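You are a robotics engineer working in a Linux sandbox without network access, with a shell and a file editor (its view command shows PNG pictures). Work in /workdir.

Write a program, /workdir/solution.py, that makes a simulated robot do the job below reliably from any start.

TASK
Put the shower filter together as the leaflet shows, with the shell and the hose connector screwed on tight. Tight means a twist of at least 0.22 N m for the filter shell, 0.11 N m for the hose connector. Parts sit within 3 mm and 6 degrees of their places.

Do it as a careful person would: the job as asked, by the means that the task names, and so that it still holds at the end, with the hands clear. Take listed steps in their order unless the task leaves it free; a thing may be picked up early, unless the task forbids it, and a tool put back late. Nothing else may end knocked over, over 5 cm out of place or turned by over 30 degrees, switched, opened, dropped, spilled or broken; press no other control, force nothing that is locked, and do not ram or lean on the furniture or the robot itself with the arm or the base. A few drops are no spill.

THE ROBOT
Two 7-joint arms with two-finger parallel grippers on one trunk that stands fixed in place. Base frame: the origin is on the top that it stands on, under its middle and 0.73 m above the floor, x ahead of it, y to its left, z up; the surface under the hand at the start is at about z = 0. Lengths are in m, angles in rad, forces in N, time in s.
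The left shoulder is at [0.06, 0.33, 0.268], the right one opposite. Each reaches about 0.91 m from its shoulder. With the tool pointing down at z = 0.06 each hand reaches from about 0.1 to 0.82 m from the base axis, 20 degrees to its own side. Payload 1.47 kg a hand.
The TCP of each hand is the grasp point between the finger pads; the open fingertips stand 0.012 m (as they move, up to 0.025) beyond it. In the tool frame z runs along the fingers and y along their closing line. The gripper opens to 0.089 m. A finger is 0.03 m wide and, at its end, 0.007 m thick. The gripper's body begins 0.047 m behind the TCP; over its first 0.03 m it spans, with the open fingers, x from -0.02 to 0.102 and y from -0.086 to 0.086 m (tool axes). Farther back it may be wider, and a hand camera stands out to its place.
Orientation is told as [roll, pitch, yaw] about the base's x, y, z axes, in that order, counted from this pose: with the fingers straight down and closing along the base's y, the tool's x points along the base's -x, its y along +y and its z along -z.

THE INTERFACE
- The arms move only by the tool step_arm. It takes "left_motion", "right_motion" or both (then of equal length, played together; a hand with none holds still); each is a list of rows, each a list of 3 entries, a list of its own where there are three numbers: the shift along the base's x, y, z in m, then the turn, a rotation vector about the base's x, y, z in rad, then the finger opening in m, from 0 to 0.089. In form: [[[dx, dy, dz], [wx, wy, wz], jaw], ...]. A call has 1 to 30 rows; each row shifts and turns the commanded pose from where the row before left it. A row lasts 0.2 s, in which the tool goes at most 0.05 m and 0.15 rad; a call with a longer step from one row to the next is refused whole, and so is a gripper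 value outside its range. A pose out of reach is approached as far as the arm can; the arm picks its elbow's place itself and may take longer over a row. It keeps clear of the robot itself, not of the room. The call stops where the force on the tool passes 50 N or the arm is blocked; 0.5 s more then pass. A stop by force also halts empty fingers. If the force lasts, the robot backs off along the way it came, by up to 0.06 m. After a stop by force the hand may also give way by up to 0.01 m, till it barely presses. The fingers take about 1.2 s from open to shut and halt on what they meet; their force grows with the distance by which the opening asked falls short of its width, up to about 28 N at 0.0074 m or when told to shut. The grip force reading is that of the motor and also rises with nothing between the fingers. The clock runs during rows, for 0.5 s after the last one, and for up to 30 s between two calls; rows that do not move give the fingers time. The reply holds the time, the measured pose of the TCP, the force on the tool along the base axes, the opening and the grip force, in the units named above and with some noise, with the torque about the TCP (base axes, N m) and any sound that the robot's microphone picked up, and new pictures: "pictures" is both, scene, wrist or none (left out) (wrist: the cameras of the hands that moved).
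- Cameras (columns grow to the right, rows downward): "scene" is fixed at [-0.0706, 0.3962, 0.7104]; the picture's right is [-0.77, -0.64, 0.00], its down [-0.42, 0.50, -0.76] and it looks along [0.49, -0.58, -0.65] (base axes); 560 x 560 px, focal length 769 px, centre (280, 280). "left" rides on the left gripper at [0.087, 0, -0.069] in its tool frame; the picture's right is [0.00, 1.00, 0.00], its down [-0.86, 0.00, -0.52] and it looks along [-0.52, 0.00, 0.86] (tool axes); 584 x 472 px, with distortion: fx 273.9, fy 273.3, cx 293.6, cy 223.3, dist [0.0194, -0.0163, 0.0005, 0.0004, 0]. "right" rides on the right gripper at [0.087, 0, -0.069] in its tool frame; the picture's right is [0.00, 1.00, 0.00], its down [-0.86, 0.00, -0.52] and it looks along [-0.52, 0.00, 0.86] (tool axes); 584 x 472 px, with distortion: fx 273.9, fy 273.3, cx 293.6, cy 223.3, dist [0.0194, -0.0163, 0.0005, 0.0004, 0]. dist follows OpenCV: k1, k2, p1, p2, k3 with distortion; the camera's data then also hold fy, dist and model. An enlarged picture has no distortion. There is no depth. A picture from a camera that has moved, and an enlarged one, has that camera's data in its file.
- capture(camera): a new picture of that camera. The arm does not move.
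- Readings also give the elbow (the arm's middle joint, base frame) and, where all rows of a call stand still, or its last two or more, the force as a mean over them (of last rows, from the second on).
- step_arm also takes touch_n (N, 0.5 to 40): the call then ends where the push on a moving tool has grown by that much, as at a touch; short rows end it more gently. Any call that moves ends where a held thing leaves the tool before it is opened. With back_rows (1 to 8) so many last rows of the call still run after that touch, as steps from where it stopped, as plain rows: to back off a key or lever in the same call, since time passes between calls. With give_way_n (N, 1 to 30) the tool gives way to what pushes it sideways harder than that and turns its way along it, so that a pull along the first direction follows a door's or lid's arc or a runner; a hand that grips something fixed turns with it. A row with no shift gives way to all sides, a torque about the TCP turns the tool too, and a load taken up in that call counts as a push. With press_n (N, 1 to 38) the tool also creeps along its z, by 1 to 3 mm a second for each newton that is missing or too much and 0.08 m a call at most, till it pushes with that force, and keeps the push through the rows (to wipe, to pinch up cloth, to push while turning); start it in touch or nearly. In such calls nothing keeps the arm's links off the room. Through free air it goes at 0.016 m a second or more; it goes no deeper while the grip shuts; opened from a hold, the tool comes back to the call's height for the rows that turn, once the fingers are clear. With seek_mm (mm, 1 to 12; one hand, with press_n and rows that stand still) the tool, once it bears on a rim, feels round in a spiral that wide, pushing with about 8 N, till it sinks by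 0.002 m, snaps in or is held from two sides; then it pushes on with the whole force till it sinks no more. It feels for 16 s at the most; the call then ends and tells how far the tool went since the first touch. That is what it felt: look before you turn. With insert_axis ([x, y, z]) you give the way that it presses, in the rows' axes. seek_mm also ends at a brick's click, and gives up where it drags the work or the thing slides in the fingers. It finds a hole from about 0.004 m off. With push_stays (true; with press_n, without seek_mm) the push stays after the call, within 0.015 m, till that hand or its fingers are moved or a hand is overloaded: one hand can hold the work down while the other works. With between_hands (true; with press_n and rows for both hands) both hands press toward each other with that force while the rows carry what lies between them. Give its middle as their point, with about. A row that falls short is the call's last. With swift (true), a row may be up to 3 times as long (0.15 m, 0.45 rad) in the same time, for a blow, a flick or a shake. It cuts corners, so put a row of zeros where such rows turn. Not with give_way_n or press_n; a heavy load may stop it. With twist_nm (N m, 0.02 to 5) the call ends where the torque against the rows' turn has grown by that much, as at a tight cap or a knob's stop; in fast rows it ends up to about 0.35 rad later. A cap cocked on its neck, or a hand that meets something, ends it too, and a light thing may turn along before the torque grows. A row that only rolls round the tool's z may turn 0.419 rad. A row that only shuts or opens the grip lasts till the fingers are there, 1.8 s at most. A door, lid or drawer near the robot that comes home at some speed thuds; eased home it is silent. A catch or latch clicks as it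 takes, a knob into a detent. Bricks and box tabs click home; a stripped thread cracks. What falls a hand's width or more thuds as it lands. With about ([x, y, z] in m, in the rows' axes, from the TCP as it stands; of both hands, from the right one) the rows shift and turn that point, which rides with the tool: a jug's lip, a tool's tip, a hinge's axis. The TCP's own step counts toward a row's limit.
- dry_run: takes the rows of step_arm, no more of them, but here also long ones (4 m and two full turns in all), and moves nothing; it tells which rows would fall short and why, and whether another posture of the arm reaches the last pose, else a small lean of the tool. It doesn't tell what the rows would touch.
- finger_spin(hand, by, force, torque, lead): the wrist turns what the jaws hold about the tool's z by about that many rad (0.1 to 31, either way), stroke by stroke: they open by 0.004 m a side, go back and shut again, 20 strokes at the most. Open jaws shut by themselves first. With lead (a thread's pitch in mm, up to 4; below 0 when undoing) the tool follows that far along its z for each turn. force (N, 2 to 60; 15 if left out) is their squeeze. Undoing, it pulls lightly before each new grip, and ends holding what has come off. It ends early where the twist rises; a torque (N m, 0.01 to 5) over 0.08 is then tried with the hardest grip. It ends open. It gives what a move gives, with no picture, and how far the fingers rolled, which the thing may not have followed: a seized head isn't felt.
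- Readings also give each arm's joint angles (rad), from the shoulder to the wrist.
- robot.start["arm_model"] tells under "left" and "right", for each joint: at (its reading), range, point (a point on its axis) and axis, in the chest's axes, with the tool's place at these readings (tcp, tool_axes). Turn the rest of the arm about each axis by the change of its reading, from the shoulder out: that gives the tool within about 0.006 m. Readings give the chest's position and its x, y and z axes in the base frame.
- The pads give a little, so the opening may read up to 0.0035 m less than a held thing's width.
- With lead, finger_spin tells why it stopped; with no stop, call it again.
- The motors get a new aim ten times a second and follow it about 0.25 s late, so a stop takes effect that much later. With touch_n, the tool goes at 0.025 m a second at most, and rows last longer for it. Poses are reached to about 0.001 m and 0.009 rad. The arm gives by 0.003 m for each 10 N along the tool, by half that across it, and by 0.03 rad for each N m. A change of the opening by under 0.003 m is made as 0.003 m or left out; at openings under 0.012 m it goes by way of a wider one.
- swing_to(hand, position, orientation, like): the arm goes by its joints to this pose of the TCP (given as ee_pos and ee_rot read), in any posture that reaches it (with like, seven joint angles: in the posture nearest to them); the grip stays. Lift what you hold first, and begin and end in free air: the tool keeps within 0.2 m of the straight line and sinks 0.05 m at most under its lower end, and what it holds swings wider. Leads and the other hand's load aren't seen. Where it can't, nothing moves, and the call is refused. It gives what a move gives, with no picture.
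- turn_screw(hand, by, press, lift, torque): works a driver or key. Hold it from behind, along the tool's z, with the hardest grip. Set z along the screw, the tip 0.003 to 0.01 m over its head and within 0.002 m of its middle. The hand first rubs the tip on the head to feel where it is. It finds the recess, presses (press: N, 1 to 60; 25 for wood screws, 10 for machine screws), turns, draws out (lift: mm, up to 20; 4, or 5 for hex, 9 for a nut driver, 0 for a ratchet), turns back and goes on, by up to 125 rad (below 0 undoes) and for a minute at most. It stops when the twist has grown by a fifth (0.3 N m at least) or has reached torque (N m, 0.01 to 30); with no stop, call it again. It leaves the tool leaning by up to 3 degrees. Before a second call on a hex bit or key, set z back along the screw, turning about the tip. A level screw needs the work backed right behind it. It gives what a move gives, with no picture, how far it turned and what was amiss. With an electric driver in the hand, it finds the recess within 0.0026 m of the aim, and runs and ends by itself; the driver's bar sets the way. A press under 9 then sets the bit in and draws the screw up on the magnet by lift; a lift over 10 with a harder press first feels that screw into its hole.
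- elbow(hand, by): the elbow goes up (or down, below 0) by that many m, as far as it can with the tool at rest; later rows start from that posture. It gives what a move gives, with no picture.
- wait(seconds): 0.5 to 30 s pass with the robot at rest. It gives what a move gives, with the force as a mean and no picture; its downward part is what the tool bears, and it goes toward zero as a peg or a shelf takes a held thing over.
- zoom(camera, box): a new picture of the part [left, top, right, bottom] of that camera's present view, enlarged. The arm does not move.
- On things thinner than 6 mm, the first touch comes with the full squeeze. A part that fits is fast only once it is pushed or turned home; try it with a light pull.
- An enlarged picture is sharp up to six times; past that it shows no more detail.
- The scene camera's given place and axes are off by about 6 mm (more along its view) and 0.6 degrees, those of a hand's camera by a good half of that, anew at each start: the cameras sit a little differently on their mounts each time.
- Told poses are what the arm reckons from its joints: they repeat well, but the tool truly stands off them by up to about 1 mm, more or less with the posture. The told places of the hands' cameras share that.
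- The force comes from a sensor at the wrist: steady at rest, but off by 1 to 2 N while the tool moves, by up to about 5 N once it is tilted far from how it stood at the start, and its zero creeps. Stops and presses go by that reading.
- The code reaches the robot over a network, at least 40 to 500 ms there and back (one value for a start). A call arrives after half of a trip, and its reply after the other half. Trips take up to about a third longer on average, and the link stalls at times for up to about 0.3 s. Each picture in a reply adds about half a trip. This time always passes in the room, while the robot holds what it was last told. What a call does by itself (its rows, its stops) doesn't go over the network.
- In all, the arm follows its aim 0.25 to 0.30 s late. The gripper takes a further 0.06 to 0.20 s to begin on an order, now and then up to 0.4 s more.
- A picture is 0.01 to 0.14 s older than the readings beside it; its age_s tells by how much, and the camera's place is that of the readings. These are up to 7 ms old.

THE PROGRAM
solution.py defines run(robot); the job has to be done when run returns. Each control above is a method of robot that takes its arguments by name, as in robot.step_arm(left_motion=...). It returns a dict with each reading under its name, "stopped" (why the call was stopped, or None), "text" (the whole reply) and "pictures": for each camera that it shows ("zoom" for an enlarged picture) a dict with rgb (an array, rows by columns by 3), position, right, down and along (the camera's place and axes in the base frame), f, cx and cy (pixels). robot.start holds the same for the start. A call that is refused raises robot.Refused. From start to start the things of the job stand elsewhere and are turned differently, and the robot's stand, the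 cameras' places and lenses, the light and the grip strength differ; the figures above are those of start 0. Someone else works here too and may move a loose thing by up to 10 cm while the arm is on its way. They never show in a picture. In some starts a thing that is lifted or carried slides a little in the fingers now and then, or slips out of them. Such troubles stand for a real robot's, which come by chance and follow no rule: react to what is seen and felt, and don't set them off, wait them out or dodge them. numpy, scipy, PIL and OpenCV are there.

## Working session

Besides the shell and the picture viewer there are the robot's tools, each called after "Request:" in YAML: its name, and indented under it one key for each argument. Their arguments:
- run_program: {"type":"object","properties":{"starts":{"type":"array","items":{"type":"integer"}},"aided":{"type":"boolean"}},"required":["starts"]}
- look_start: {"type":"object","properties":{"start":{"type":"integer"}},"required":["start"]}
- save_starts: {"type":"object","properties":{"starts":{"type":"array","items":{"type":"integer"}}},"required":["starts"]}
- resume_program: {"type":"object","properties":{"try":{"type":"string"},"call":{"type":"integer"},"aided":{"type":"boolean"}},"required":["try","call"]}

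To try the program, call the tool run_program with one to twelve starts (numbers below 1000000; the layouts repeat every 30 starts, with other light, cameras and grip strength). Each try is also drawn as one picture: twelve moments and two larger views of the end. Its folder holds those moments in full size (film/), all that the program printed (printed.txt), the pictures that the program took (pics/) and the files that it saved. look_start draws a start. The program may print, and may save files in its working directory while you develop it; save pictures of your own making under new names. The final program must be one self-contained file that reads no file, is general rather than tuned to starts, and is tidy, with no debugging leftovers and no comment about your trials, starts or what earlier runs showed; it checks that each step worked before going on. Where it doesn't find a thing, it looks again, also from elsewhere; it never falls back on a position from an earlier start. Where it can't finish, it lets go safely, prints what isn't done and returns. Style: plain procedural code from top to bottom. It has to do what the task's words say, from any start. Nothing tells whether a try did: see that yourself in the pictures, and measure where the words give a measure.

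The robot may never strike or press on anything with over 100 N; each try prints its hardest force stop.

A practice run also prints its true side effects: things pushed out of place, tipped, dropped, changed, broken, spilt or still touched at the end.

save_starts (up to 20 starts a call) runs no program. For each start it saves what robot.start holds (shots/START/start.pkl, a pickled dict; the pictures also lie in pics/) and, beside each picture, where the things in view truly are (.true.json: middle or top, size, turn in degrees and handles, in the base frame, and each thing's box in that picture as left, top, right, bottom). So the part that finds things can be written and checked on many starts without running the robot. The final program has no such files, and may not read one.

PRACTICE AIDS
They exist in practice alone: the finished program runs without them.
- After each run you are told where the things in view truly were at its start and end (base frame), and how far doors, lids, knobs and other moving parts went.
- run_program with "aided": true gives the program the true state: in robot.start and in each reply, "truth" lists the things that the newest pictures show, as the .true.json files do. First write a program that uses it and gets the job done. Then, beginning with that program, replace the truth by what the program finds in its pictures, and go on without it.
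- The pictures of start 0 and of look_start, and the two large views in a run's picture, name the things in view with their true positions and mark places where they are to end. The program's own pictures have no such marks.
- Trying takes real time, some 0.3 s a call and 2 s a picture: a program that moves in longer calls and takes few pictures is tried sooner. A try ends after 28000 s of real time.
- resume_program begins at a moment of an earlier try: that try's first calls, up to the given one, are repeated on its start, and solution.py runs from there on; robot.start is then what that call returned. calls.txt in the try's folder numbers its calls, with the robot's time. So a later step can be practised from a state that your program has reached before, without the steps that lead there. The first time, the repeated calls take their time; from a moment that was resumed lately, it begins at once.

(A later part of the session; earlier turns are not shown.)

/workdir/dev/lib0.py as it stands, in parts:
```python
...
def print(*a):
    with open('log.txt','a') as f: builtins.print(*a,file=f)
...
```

View /tmp/a.png

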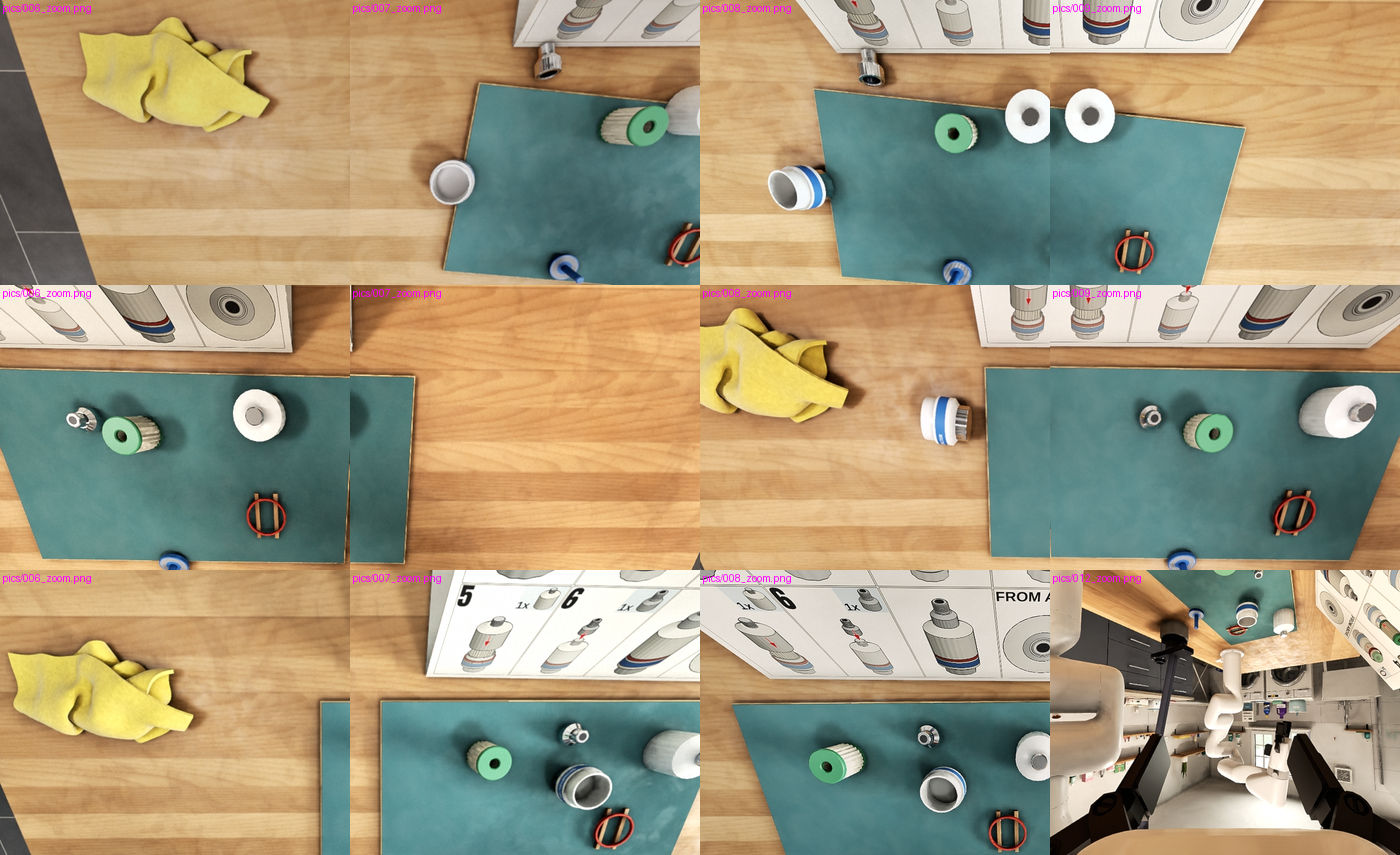

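```bash
cd /workdir; cat > /tmp/t.py <<'E'
import pickle,numpy as np,cv2
P=pickle.load(open('runs/012_start1/pics.pkl','rb'))
def proj(c,P):
    d=np.asarray(P)-c['position']; z=d@c['along']
    return np.stack([c['cx']+c['f']*(d@c['right'])/z,c['cy']+c['f']*(d@c['down'])/z],-1)
out=[]
for n in ['filter cup','strainer','pleated cartridge','filter shell','hose connector','sealing ring']:
    v=[p for p in P if p['tag']==n]; p=min(v,key=lambda p:abs(p['along'][2]))
    t=[x for x in p['truth'] if x['name']==n][0] if isinstance(p['truth'],list) else [x for x in p['truth']['things'] if x['name']==n][0]
    c=np.array(t['centre']); c[2]=0.01
    X,Z=np.meshgrid(np.arange(-225,225)/6000,(440-np.arange(500))/6000)
    uv=proj(p,c-X[...,None]*p['right']+Z[...,None]*np.array([0,0,1.])).astype(np.float32)
    out.append(cv2.remap(p['rgb'],uv[...,0],uv[...,1],1))
cv2.imwrite('/tmp/a.png',np.vstack([np.hstack(out[:3]),np.hstack(out[3:])])[...,::-1])
E
python3 /tmp/t.py
```

```text
(no output)
```

View /tmp/a.png

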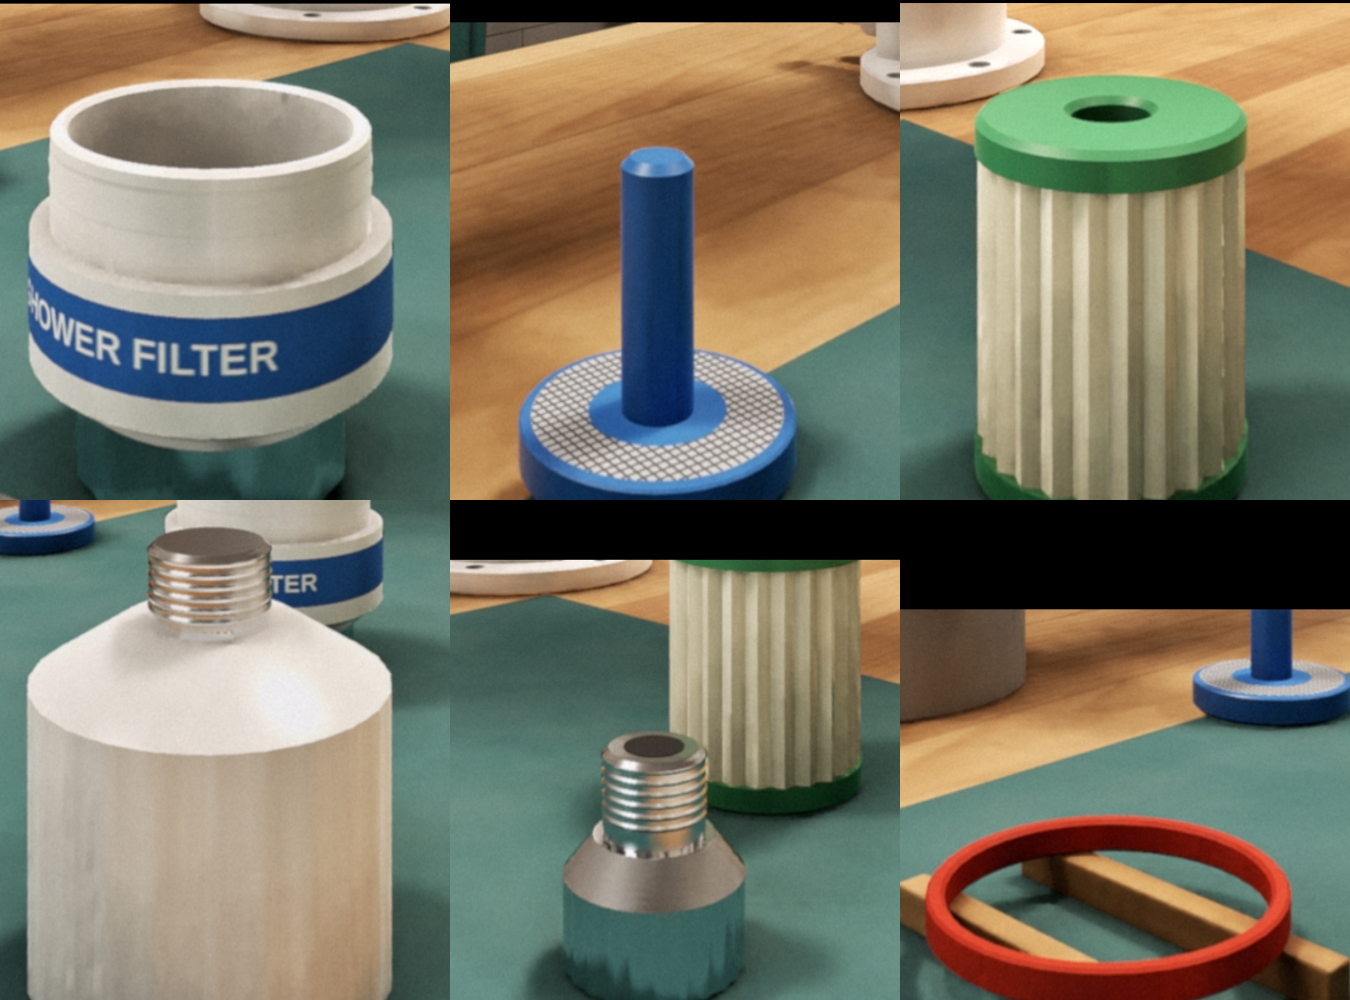

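```bash
mkdir -p /workdir/src; cd /workdir; cat > src/a_head.py <<'E'
"""Assemble the shower filter: cup, strainer, cartridge, sealing ring, shell, hose connector."""
import itertools

import cv2
import numpy as np
from scipy import ndimage
from scipy.spatial.transform import Rotation

UP = np.array([0.0, 0.0, 1.0])
SIDE = {"left": 1, "right": -1}
TOOL_DOWN = np.diag([-1.0, 1.0, -1.0])

# Every part is a body of revolution. Its half section is a list of corners in mm:
# (radius, height, whether the corner shows as an edge, colour of the face up to the next corner).
# A pose is (middle of the foot, unit axis).
SECTIONS = {
    "cup": [(0, 0, 0, ""), (21.5, 0, 0, ""), (21.5, 13, 0, "white"), (29.5, 20, 1, "white"),
            (29.5, 24, 1, "blue"), (29.5, 36, 1, "white"), (29.5, 40, 1, "white"), (26, 40, 0, "white"),
            (26, 56, 1, "white"), (23.5, 56, 1, "white"), (23.5, 24, 0, "white"), (0, 24, 0, "")],
    "strainer": [(0, 0, 0, "blue"), (23, 0, 1, "blue"), (23, 8, 1, "blue"), (21, 8, 1, "white"),
                 (11, 8, 1, "blue"), (6, 8, 0, "blue"), (6, 49, 1, "blue"), (0, 50, 0, "")],
    "cartridge": [(6.7, 0, 1, "green"), (22.5, 0, 1, "green"), (22.5, 6, 1, "cream"), (22.5, 52, 1, "green"),
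                  (22.5, 58, 1, "green"), (6.7, 58, 1, "")],
    "ring": [(26.5, 0, 1, "red"), (29.5, 0, 1, "red"), (29.5, 6, 1, "red"), (26.5, 6, 1, "red")],
    "shell": [(0, 52, 0, "white"), (26.5, 45, 0, "white"), (26.5, 0, 1, "white"), (29.5, 0, 1, "white"),
              (29.5, 48, 1, "white"), (10, 59, 1, ""), (10, 69, 1, ""), (0, 69, 0, "")],
    "connector": [(0, 12, 0, ""), (10.5, 12, 0, ""), (10.5, 0, 1, ""), (15, 0, 1, ""), (15, 14, 1, "steel"),
                  (10, 21, 1, ""), (8.7, 21, 0, ""), (8.7, 34, 1, "steel"), (5, 35, 1, "steel"), (0, 35, 0, "")],
}
HEIGHT = {"cup": 0.056, "strainer": 0.05, "cartridge": 0.058, "ring": 0.006, "shell": 0.069, "connector": 0.035}
RADIUS = {"cup": 0.0295, "strainer": 0.023, "cartridge": 0.0225, "ring": 0.0295, "shell": 0.0295, "connector": 0.015}
FIELDS = {}


# ---------------------------------------------------------------- geometry

def unit(v):
    return np.asarray(v, float) / (np.linalg.norm(v, axis=-1, keepdims=True) + 1e-12)


def turn(vector):
    return cv2.Rodrigues(np.array(vector, float))[0]


def turn_vector(rot):
    return Rotation.from_matrix(rot).as_rotvec()


def frame(z, x):
    """Axes (as columns) with this z and an x as near as can be to the given one."""
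    z = unit(z)
    x = np.asarray(x, float) + [1e-7, 2e-7, 0]
    x = unit(x - z * (x @ z))
    return np.stack([x, np.cross(z, x), z], 1)


def direction(bearing, tilt=np.pi / 2):
    return np.array([np.cos(bearing) * np.sin(tilt), np.sin(bearing) * np.sin(tilt), np.cos(tilt)])


def angle(a, b):
    return float(np.arccos(np.clip(np.dot(a, b), -1, 1)))


def middle(name, pose):
    return pose[0] + pose[1] * HEIGHT[name] / 2


def part_distance(name, pose, points):
    """Signed distance of points from a part's surface."""
    if name not in FIELDS:
        half = np.array([c[:2] for c in SECTIONS[name]], float)
        solid = np.zeros((800, 800), np.uint8)
        for side in (1, -1):
            cv2.fillPoly(solid, [np.round((half * [side, 1] + [50, 15]) * 8).astype(np.int32)], 1)
        FIELDS[name] = (ndimage.distance_transform_edt(1 - solid) - ndimage.distance_transform_edt(solid)) / 8000
    offset = points - pose[0]
    z = offset @ pose[1]
    r = np.sqrt(np.maximum(np.einsum("...i,...i", offset, offset) - z * z, 0))
    zc, rc = np.clip(z, -0.014, 0.084), np.minimum(r, 0.049)
    return FIELDS[name][(zc * 8000 + 120.5).astype(int), (rc * 8000 + 400.5).astype(int)] + np.hypot(z - zc, r - rc)


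def circles(corners, spacing):
    """Points about `spacing` apart on circles (radius, height), their tangents and their circle's index."""
    counts = np.maximum(4, (2 * np.pi * corners[:, 0] / spacing).astype(int))
    index = np.repeat(np.arange(len(corners)), counts)
    phi = np.concatenate([np.arange(n) * 2 * np.pi / n for n in counts])
    r, z = corners[index].T
    return np.stack([r * np.cos(phi), r * np.sin(phi), z], 1), np.stack([-np.sin(phi), np.cos(phi), 0 * z], 1), index


def corners_of(name):
    return np.array([c[:2] for c in SECTIONS[name]]) / 1000


def surface(name, pose, spacing):
    """Points spread over a part's faces, and the colour of each."""
    corners = corners_of(name)
    rings, colours = [], []
    for a, b, corner in zip(corners, np.roll(corners, -1, 0), SECTIONS[name]):
        n = max(1, round(np.linalg.norm(b - a) / spacing))
        rings += [a + (b - a) * (i + 0.5) / n for i in range(n)]
        colours += [corner[3]] * n
    points, _, index = circles(np.array(rings), spacing)
    return pose[0] + points @ frame(pose[1], [1, 0, 0]).T, np.array(colours)[index]


def outline(name, pose, eye, spacing):
    """Points and tangents of a part's edges and of its silhouette as seen from `eye`."""
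    axes = frame(pose[1], eye - pose[0])
    ex, _, ez = (eye - pose[0]) @ axes
    corners = corners_of(name)
    points, tangents, _ = circles(corners[[bool(c[2]) for c in SECTIONS[name]]], spacing)
    points, tangents = [points], [tangents]
    for a, b in zip(corners, np.roll(corners, -1, 0)):
        dr, dz = b - a
        cos = (dz * a[0] + dr * (ez - a[1])) / (dz * ex + 1e-12)
        if dz > 0.002 and abs(cos) < 1 and a[0] > 0:
            n = max(1, round(np.hypot(dr, dz) / spacing))
            r, z = (a + np.outer((np.arange(n) + 0.5) / n, b - a)).T
            for sin in np.sqrt(1 - cos * cos) * np.array([1, -1]):
                points.append(np.stack([r * cos, r * sin, z], 1))
                tangents.append(np.tile(unit([dr * cos, dr * sin, dz]), (n, 1)))
    return pose[0] + np.concatenate(points) @ axes.T, np.concatenate(tangents) @ axes.T


def fingertip(jaw):
    """How far the fingertips stand beyond the TCP at this opening."""
    return float(np.interp(jaw, [0, 0.02, 0.044, 0.054, 0.07, 0.089], [0.0248, 0.025, 0.0232, 0.0218, 0.0185, 0.012]))


E
cat > src/b_vision.py <<'E'
# ---------------------------------------------------------------- pictures

def make_view(picture, tool, jaw, mount):
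    """A picture with its camera; `mount` (shift, turn) is the hand's running camera correction."""
    rgb = picture["rgb"].astype(np.float32)
    return {"log": np.log(rgb + 20), "size": np.array(rgb.shape[1::-1]), "f": picture["f"],
            "centre": np.array([picture["cx"], picture["cy"]]) - 0.5, "place": np.array(picture["position"]),
            "axes": frame(picture["along"], picture["right"]), "tool": tool, "jaw": jaw, "mount": mount}


def camera(view):
    return view["place"] + view["axes"] @ view["mount"][:3], view["axes"] @ turn(view["mount"][3:])


def project(view, points):
    eye, axes = camera(view)
    local = (points - eye) @ axes
    return view["centre"] + view["f"] * local[..., :2] / np.maximum(local[..., 2:], 1e-3)


def scale_at(view, point):
    """Pixels per metre at a point."""
    eye, axes = camera(view)
    return view["f"] / max((point - eye) @ axes[:, 2], 0.03)


def in_picture(view, points, border=3):
    pixels = project(view, points)
    return np.all((pixels > border) & (pixels < view["size"] - 1 - border), axis=-1)


def sample(image, pixels):
    return cv2.remap(image, pixels.astype(np.float32), None, cv2.INTER_LINEAR, borderMode=cv2.BORDER_REPLICATE)


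def visible(view, points, bodies):
    """Which points are in the picture and hidden neither by the fingers nor by `bodies` (name: pose)."""
    rays = unit(camera(view)[0] - points)
    seen = in_picture(view, points)
    for name, pose in bodies.items():
        nearest = np.einsum("ij,ij->i", middle(name, pose) - points, rays)
        miss = np.linalg.norm(points + rays * nearest[:, None] - middle(name, pose), axis=1)
        test = seen & (miss < 0.046) & (nearest > -0.046)
        steps = np.maximum(nearest[test] - 0.046, 0)[:, None] + np.arange(0.001, 0.09, 0.0013)
        along = points[test, None] + steps[..., None] * rays[test, None]
        seen[test] = part_distance(name, pose, along).min(axis=1, initial=1) > -0.0003
    position, rot = view["tool"]
    start, way = (points - position) @ rot, rays @ rot + 1e-9
    half, tip = view["jaw"] / 2, fingertip(view["jaw"])
    for box in ([[-0.0165, half - 0.0005, -0.02], [0.0165, half + 0.009, tip + 0.001]],
                [[-0.0165, half, -0.02], [0.0165, half + 0.015, tip - 0.008]],
                [[-0.02, half - 0.01, -0.06], [0.02, half + 0.03, tip - 0.04]]):
        for side in (1, -1):
            cuts = (np.array(box)[:, None] * [1, side, 1] - start) / way
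            seen &= np.maximum(cuts.min(0).max(1), 0) > cuts.max(0).min(1)
    return seen


def seen_edges(name, pose, view, others, spacing):
    """The visible edge points of a part, their pixels and their normals in the picture."""
    points, tangents = outline(name, pose, camera(view)[0], spacing)
    seen = visible(view, points, {**others, name: pose})
    points, tangents = points[seen], tangents[seen]
    pixels = project(view, points)
    return points, pixels, unit(project(view, points + tangents * 1e-4) - pixels)[:, ::-1] * [1, -1]


def gradients(view):
    if "gradients" not in view:
        smooth = cv2.GaussianBlur(view["log"], (0, 0), 1.0)
        view["gradients"] = cv2.Sobel(smooth, -1, 1, 0) / 8, cv2.Sobel(smooth, -1, 0, 1) / 8
    return view["gradients"]


def edge_strength(gx, gy, nx, ny, half):
    """0 to 1: how clear an edge with normal (nx, ny) these colour gradients make."""
    across = ((gx * nx + gy * ny) ** 2).sum(-1)
    return across / (across + half ** 2) * (across / ((gx * gx + gy * gy).sum(-1) + 1e-9)) ** 3


def match_edges(name, pose, view, others, reach):
    """For each edge point: the point, the way in which it is measured, its miss (m) and its clearness."""
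    points, pixels, normals = seen_edges(name, pose, view, others, 0.0018)
    if not len(points):
        return points, points, np.zeros(0), np.zeros(0)
    eye, axes = camera(view)
    local = (points - eye) @ axes
    way = np.column_stack([normals, -(normals * local[:, :2]).sum(1) / local[:, 2]]) * view["f"] / local[:, 2:]
    span = max(reach * scale_at(view, points.mean(0)), 1.2)
    steps = np.arange(-round(8 * span), round(8 * span) + 1) / 4
    gx, gy = (sample(g, pixels[:, None] + steps[:, None] * normals[:, None]) for g in gradients(view))
    nx, ny = normals[:, 0, None, None], normals[:, 1, None, None]
    strength = edge_strength(gx, gy, nx, ny, 0.06)
    steep = ((gx * nx + gy * ny) ** 2).sum(-1)
    steep = ndimage.gaussian_filter1d(steep, 2, axis=1, mode="nearest")
    peak = np.pad((steep[:, 1:-1] >= steep[:, :-2]) & (steep[:, 1:-1] >= steep[:, 2:]), ((0, 0), (1, 1)))
    best = np.argmax(peak * strength * steep ** 0.15 * np.exp(-0.5 * (steps / span) ** 2), axis=1)
    gain = np.linalg.norm(way, axis=1)
    return points, way @ axes.T / gain[:, None], steps[best] / gain, (peak * strength)[np.arange(len(best)), best]


def fit(name, pose, views, others, reaches=(0.003, 0.002, 0.0012, 0.0008, 0.0005, 0.0005), level=False, mount=None):
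    """Pull a pose onto the pictures' edges. `level` keeps height and axis; a given `mount` is corrected too."""
    for reach in reaches:
        centre = middle(name, pose)
        loose = [0.005, 0.005] + [1e-6 if level else 0.005] + [1e-6 if level else 0.1] * 3
        spread = np.array(loose + ([1e-8] * 6 if mount is None else [0.003] * 3 + [0.006] * 3))
        system, pull = np.diag(spread ** -2.0), np.zeros(12)
        if mount is not None:
            pull[6:] = -mount / spread[6:] ** 2
        for view in views:
            points, way, miss, clear = match_edges(name, pose, view, others, reach)
            eye, axes = camera(view)
            rows = np.hstack([way, np.cross(points - centre, way), -way @ axes, -np.cross(points - eye, way) @ axes])
            weight = clear / (1 + (miss / reach) ** 2) / (0.001 + 1.5 / scale_at(view, centre)) ** 2
            system += rows.T @ (rows * weight[:, None])
            pull += rows.T @ (weight * miss)
        change = np.linalg.solve(system, pull)
        axis = turn(change[3:6]) @ pose[1]
        pose = centre + change[:3] - axis * HEIGHT[name] / 2, axis
        if mount is not None:
            mount += change[6:]
    return pose


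E
cat > dev/vt.py <<'E'
import pickle,glob,sys,time
for f in sorted(glob.glob('/workdir/src/[a-z]_*.py')): exec(compile(open(f).read(),f,'exec'))
np.set_printoptions(precision=2,suppress=True,linewidth=170)
NM={'cup':'filter cup','strainer':'strainer','cartridge':'pleated cartridge','ring':'sealing ring','shell':'filter shell','connector':'hose connector'}
def tdict(t):
    if not t: return {}
    return {x['name']:x for x in (t if isinstance(t,list) else t['things'])}
def draw(view,bodies,others={}):
    im=(np.exp(view['log'])-20).clip(0,255).astype(np.uint8)[...,::-1].copy()
    for n,p in bodies.items():
        for u in seen_edges(n,p,view,{**others,**bodies},0.002)[1]: cv2.circle(im,(int(u[0]*16),int(u[1]*16)),14,(255,0,255),-1,cv2.LINE_AA,4)
    return im
def mont(ims,cols,sc,out='/tmp/a.png'):
    ims=[cv2.resize(i,(int(584*sc),int(474*sc)),interpolation=cv2.INTER_AREA) for i in ims]
    while len(ims)%cols: ims.append(ims[0]*0)
    cv2.imwrite(out,np.vstack([np.hstack(ims[i:i+cols]) for i in range(0,len(ims),cols)]))
E
cat > /tmp/t.py <<'E'
exec(open('dev/vt.py').read())
P=pickle.load(open('runs/012_start1/pics.pkl','rb'))
T={}
for p in P: T.update(tdict(p['truth']))
mount=np.zeros(6)
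V={n:[make_view(p,p['tcp'],0.089,mount) for p in P if p['tag']==NM[n]] for n in NM}
poses={n:(np.array(T[NM[n]]['centre'][:2]+[0.017 if n=='ring' else 0.01]),UP) for n in NM}
ms=[]
for n in ['cartridge','ring','shell','cup','strainer','connector']:
    if not ms: mount[:]=0
    t=time.time(); p=fit(n,poses[n],V[n],{},reaches=[.005,.004,.003,.003,.002,.001,.001,.0005,.0005] if not ms else [.002,.001,.001,.0005,.0005],mount=mount); ms.append(mount.copy())
    print(n,(p[0]-poses[n][0])*1000,np.degrees(angle(p[1],UP)).round(2),mount*1000,time.time()-t)
mount[:]=np.median(ms,0)
for n in NM:
    p=fit(n,poses[n],V[n],{},level=True); poses[n]=p
    for it in range(5):
        cs=corners_of(n); A=np.zeros((len(cs),2,2))+np.eye(2)*3; B=np.zeros((len(cs),2)); Q=[[] for c in cs]
        for v in V[n]:
            pts,way,miss,cl=match_edges(n,p,v,{},0.001 if it<2 else .0005)
            o=pts-p[0]; r=np.hypot(o[:,0],o[:,1]); rad=unit(o*[1,1,0])
            for k,c in enumerate(cs):
                m=np.hypot(r-c[0],o[:,2]-c[1])<1e-5
                J=np.stack([(way*rad).sum(1),way[:,2]],1)[m]; w=(cl/(1+(miss/.0005)**2))[m]
                A[k]+=J.T@(J*w[:,None]);B[k]+=J.T@(w*miss[m]); Q[k]+=list(w)
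        d=np.linalg.solve(A,B[...,None])[...,0]*1000
        SECTIONS[n]=[(round(float(c[0]+e[0]),2),round(float(c[1]+e[1]),2),*c[2:]) for c,e in zip(SECTIONS[n],d)]; FIELDS.clear()
    print(n,[(c[0],c[1],round(float(np.mean(q)),2)) for c,q in zip(SECTIONS[n],Q) if q])
mont([draw(V[n][k],{n:poses[n]}) for n in NM for k in (1,-1)],4,.6)
E
python3 /tmp/t.py
```

```text
cartridge [0.3  0.23 0.64] 0.08 [-3.13  4.62 -2.58  3.84  1.15  3.28] 0.4249303340911865
ring [ 0.27 -0.41 -0.33] 0.42 [-2.77  3.31  2.74  3.89 -0.57  5.08] 0.20506024360656738
shell [ 0.23 -0.09 -0.61] 0.06 [-3.17  3.95  2.76  6.45  1.24  1.  ] 0.20537590980529785
cup [0.39 0.1  1.89] 0.06 [-2.65  4.52  0.34  3.13 -1.26  3.07] 0.27594590187072754
strainer [-0.54  0.28  0.37] 0.33 [-2.67  3.42 -1.15  0.65 -1.11  2.2 ] 0.13933634757995605
connector [-0.6  -0.36  1.3 ] 0.15 [-2.66  3.13 -0.67 -2.01 -1.    2.74] 0.13917255401611328
cup [(30.02, 20.49, 0.83), (29.96, 25.68, 0.88), (30.12, 37.52, 0.88), (29.94, 40.6, 0.58), (26.4, 55.93, 0.64), (23.52, 55.93, 0.66)]
strainer [(22.71, -0.09, 0.7), (22.97, 7.55, 0.84), (21.02, 8.43, 0.62), (11.59, 8.48, 0.49), (6.09, 48.76, 0.69)]
cartridge [(22.2, -0.26, 0.6), (22.53, 6.08, 0.7), (22.45, 52.43, 0.88), (22.51, 57.14, 0.71), (6.56, 57.16, 0.81)]
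ring [(26.86, 0.97, 0.84), (29.94, 0.75, 0.81), (29.98, 5.79, 0.8), (26.67, 5.68, 0.83)]
shell [(29.92, 0.45, 0.82), (29.87, 47.47, 0.76), (10.22, 59.41, 0.57), (10.19, 68.81, 0.68)]
connector [(14.74, -0.39, 0.36), (15.26, 14.85, 0.66), (10.1, 21.34, 0.63), (8.6, 33.9, 0.72), (5.01, 35.31, 0.84)]
```

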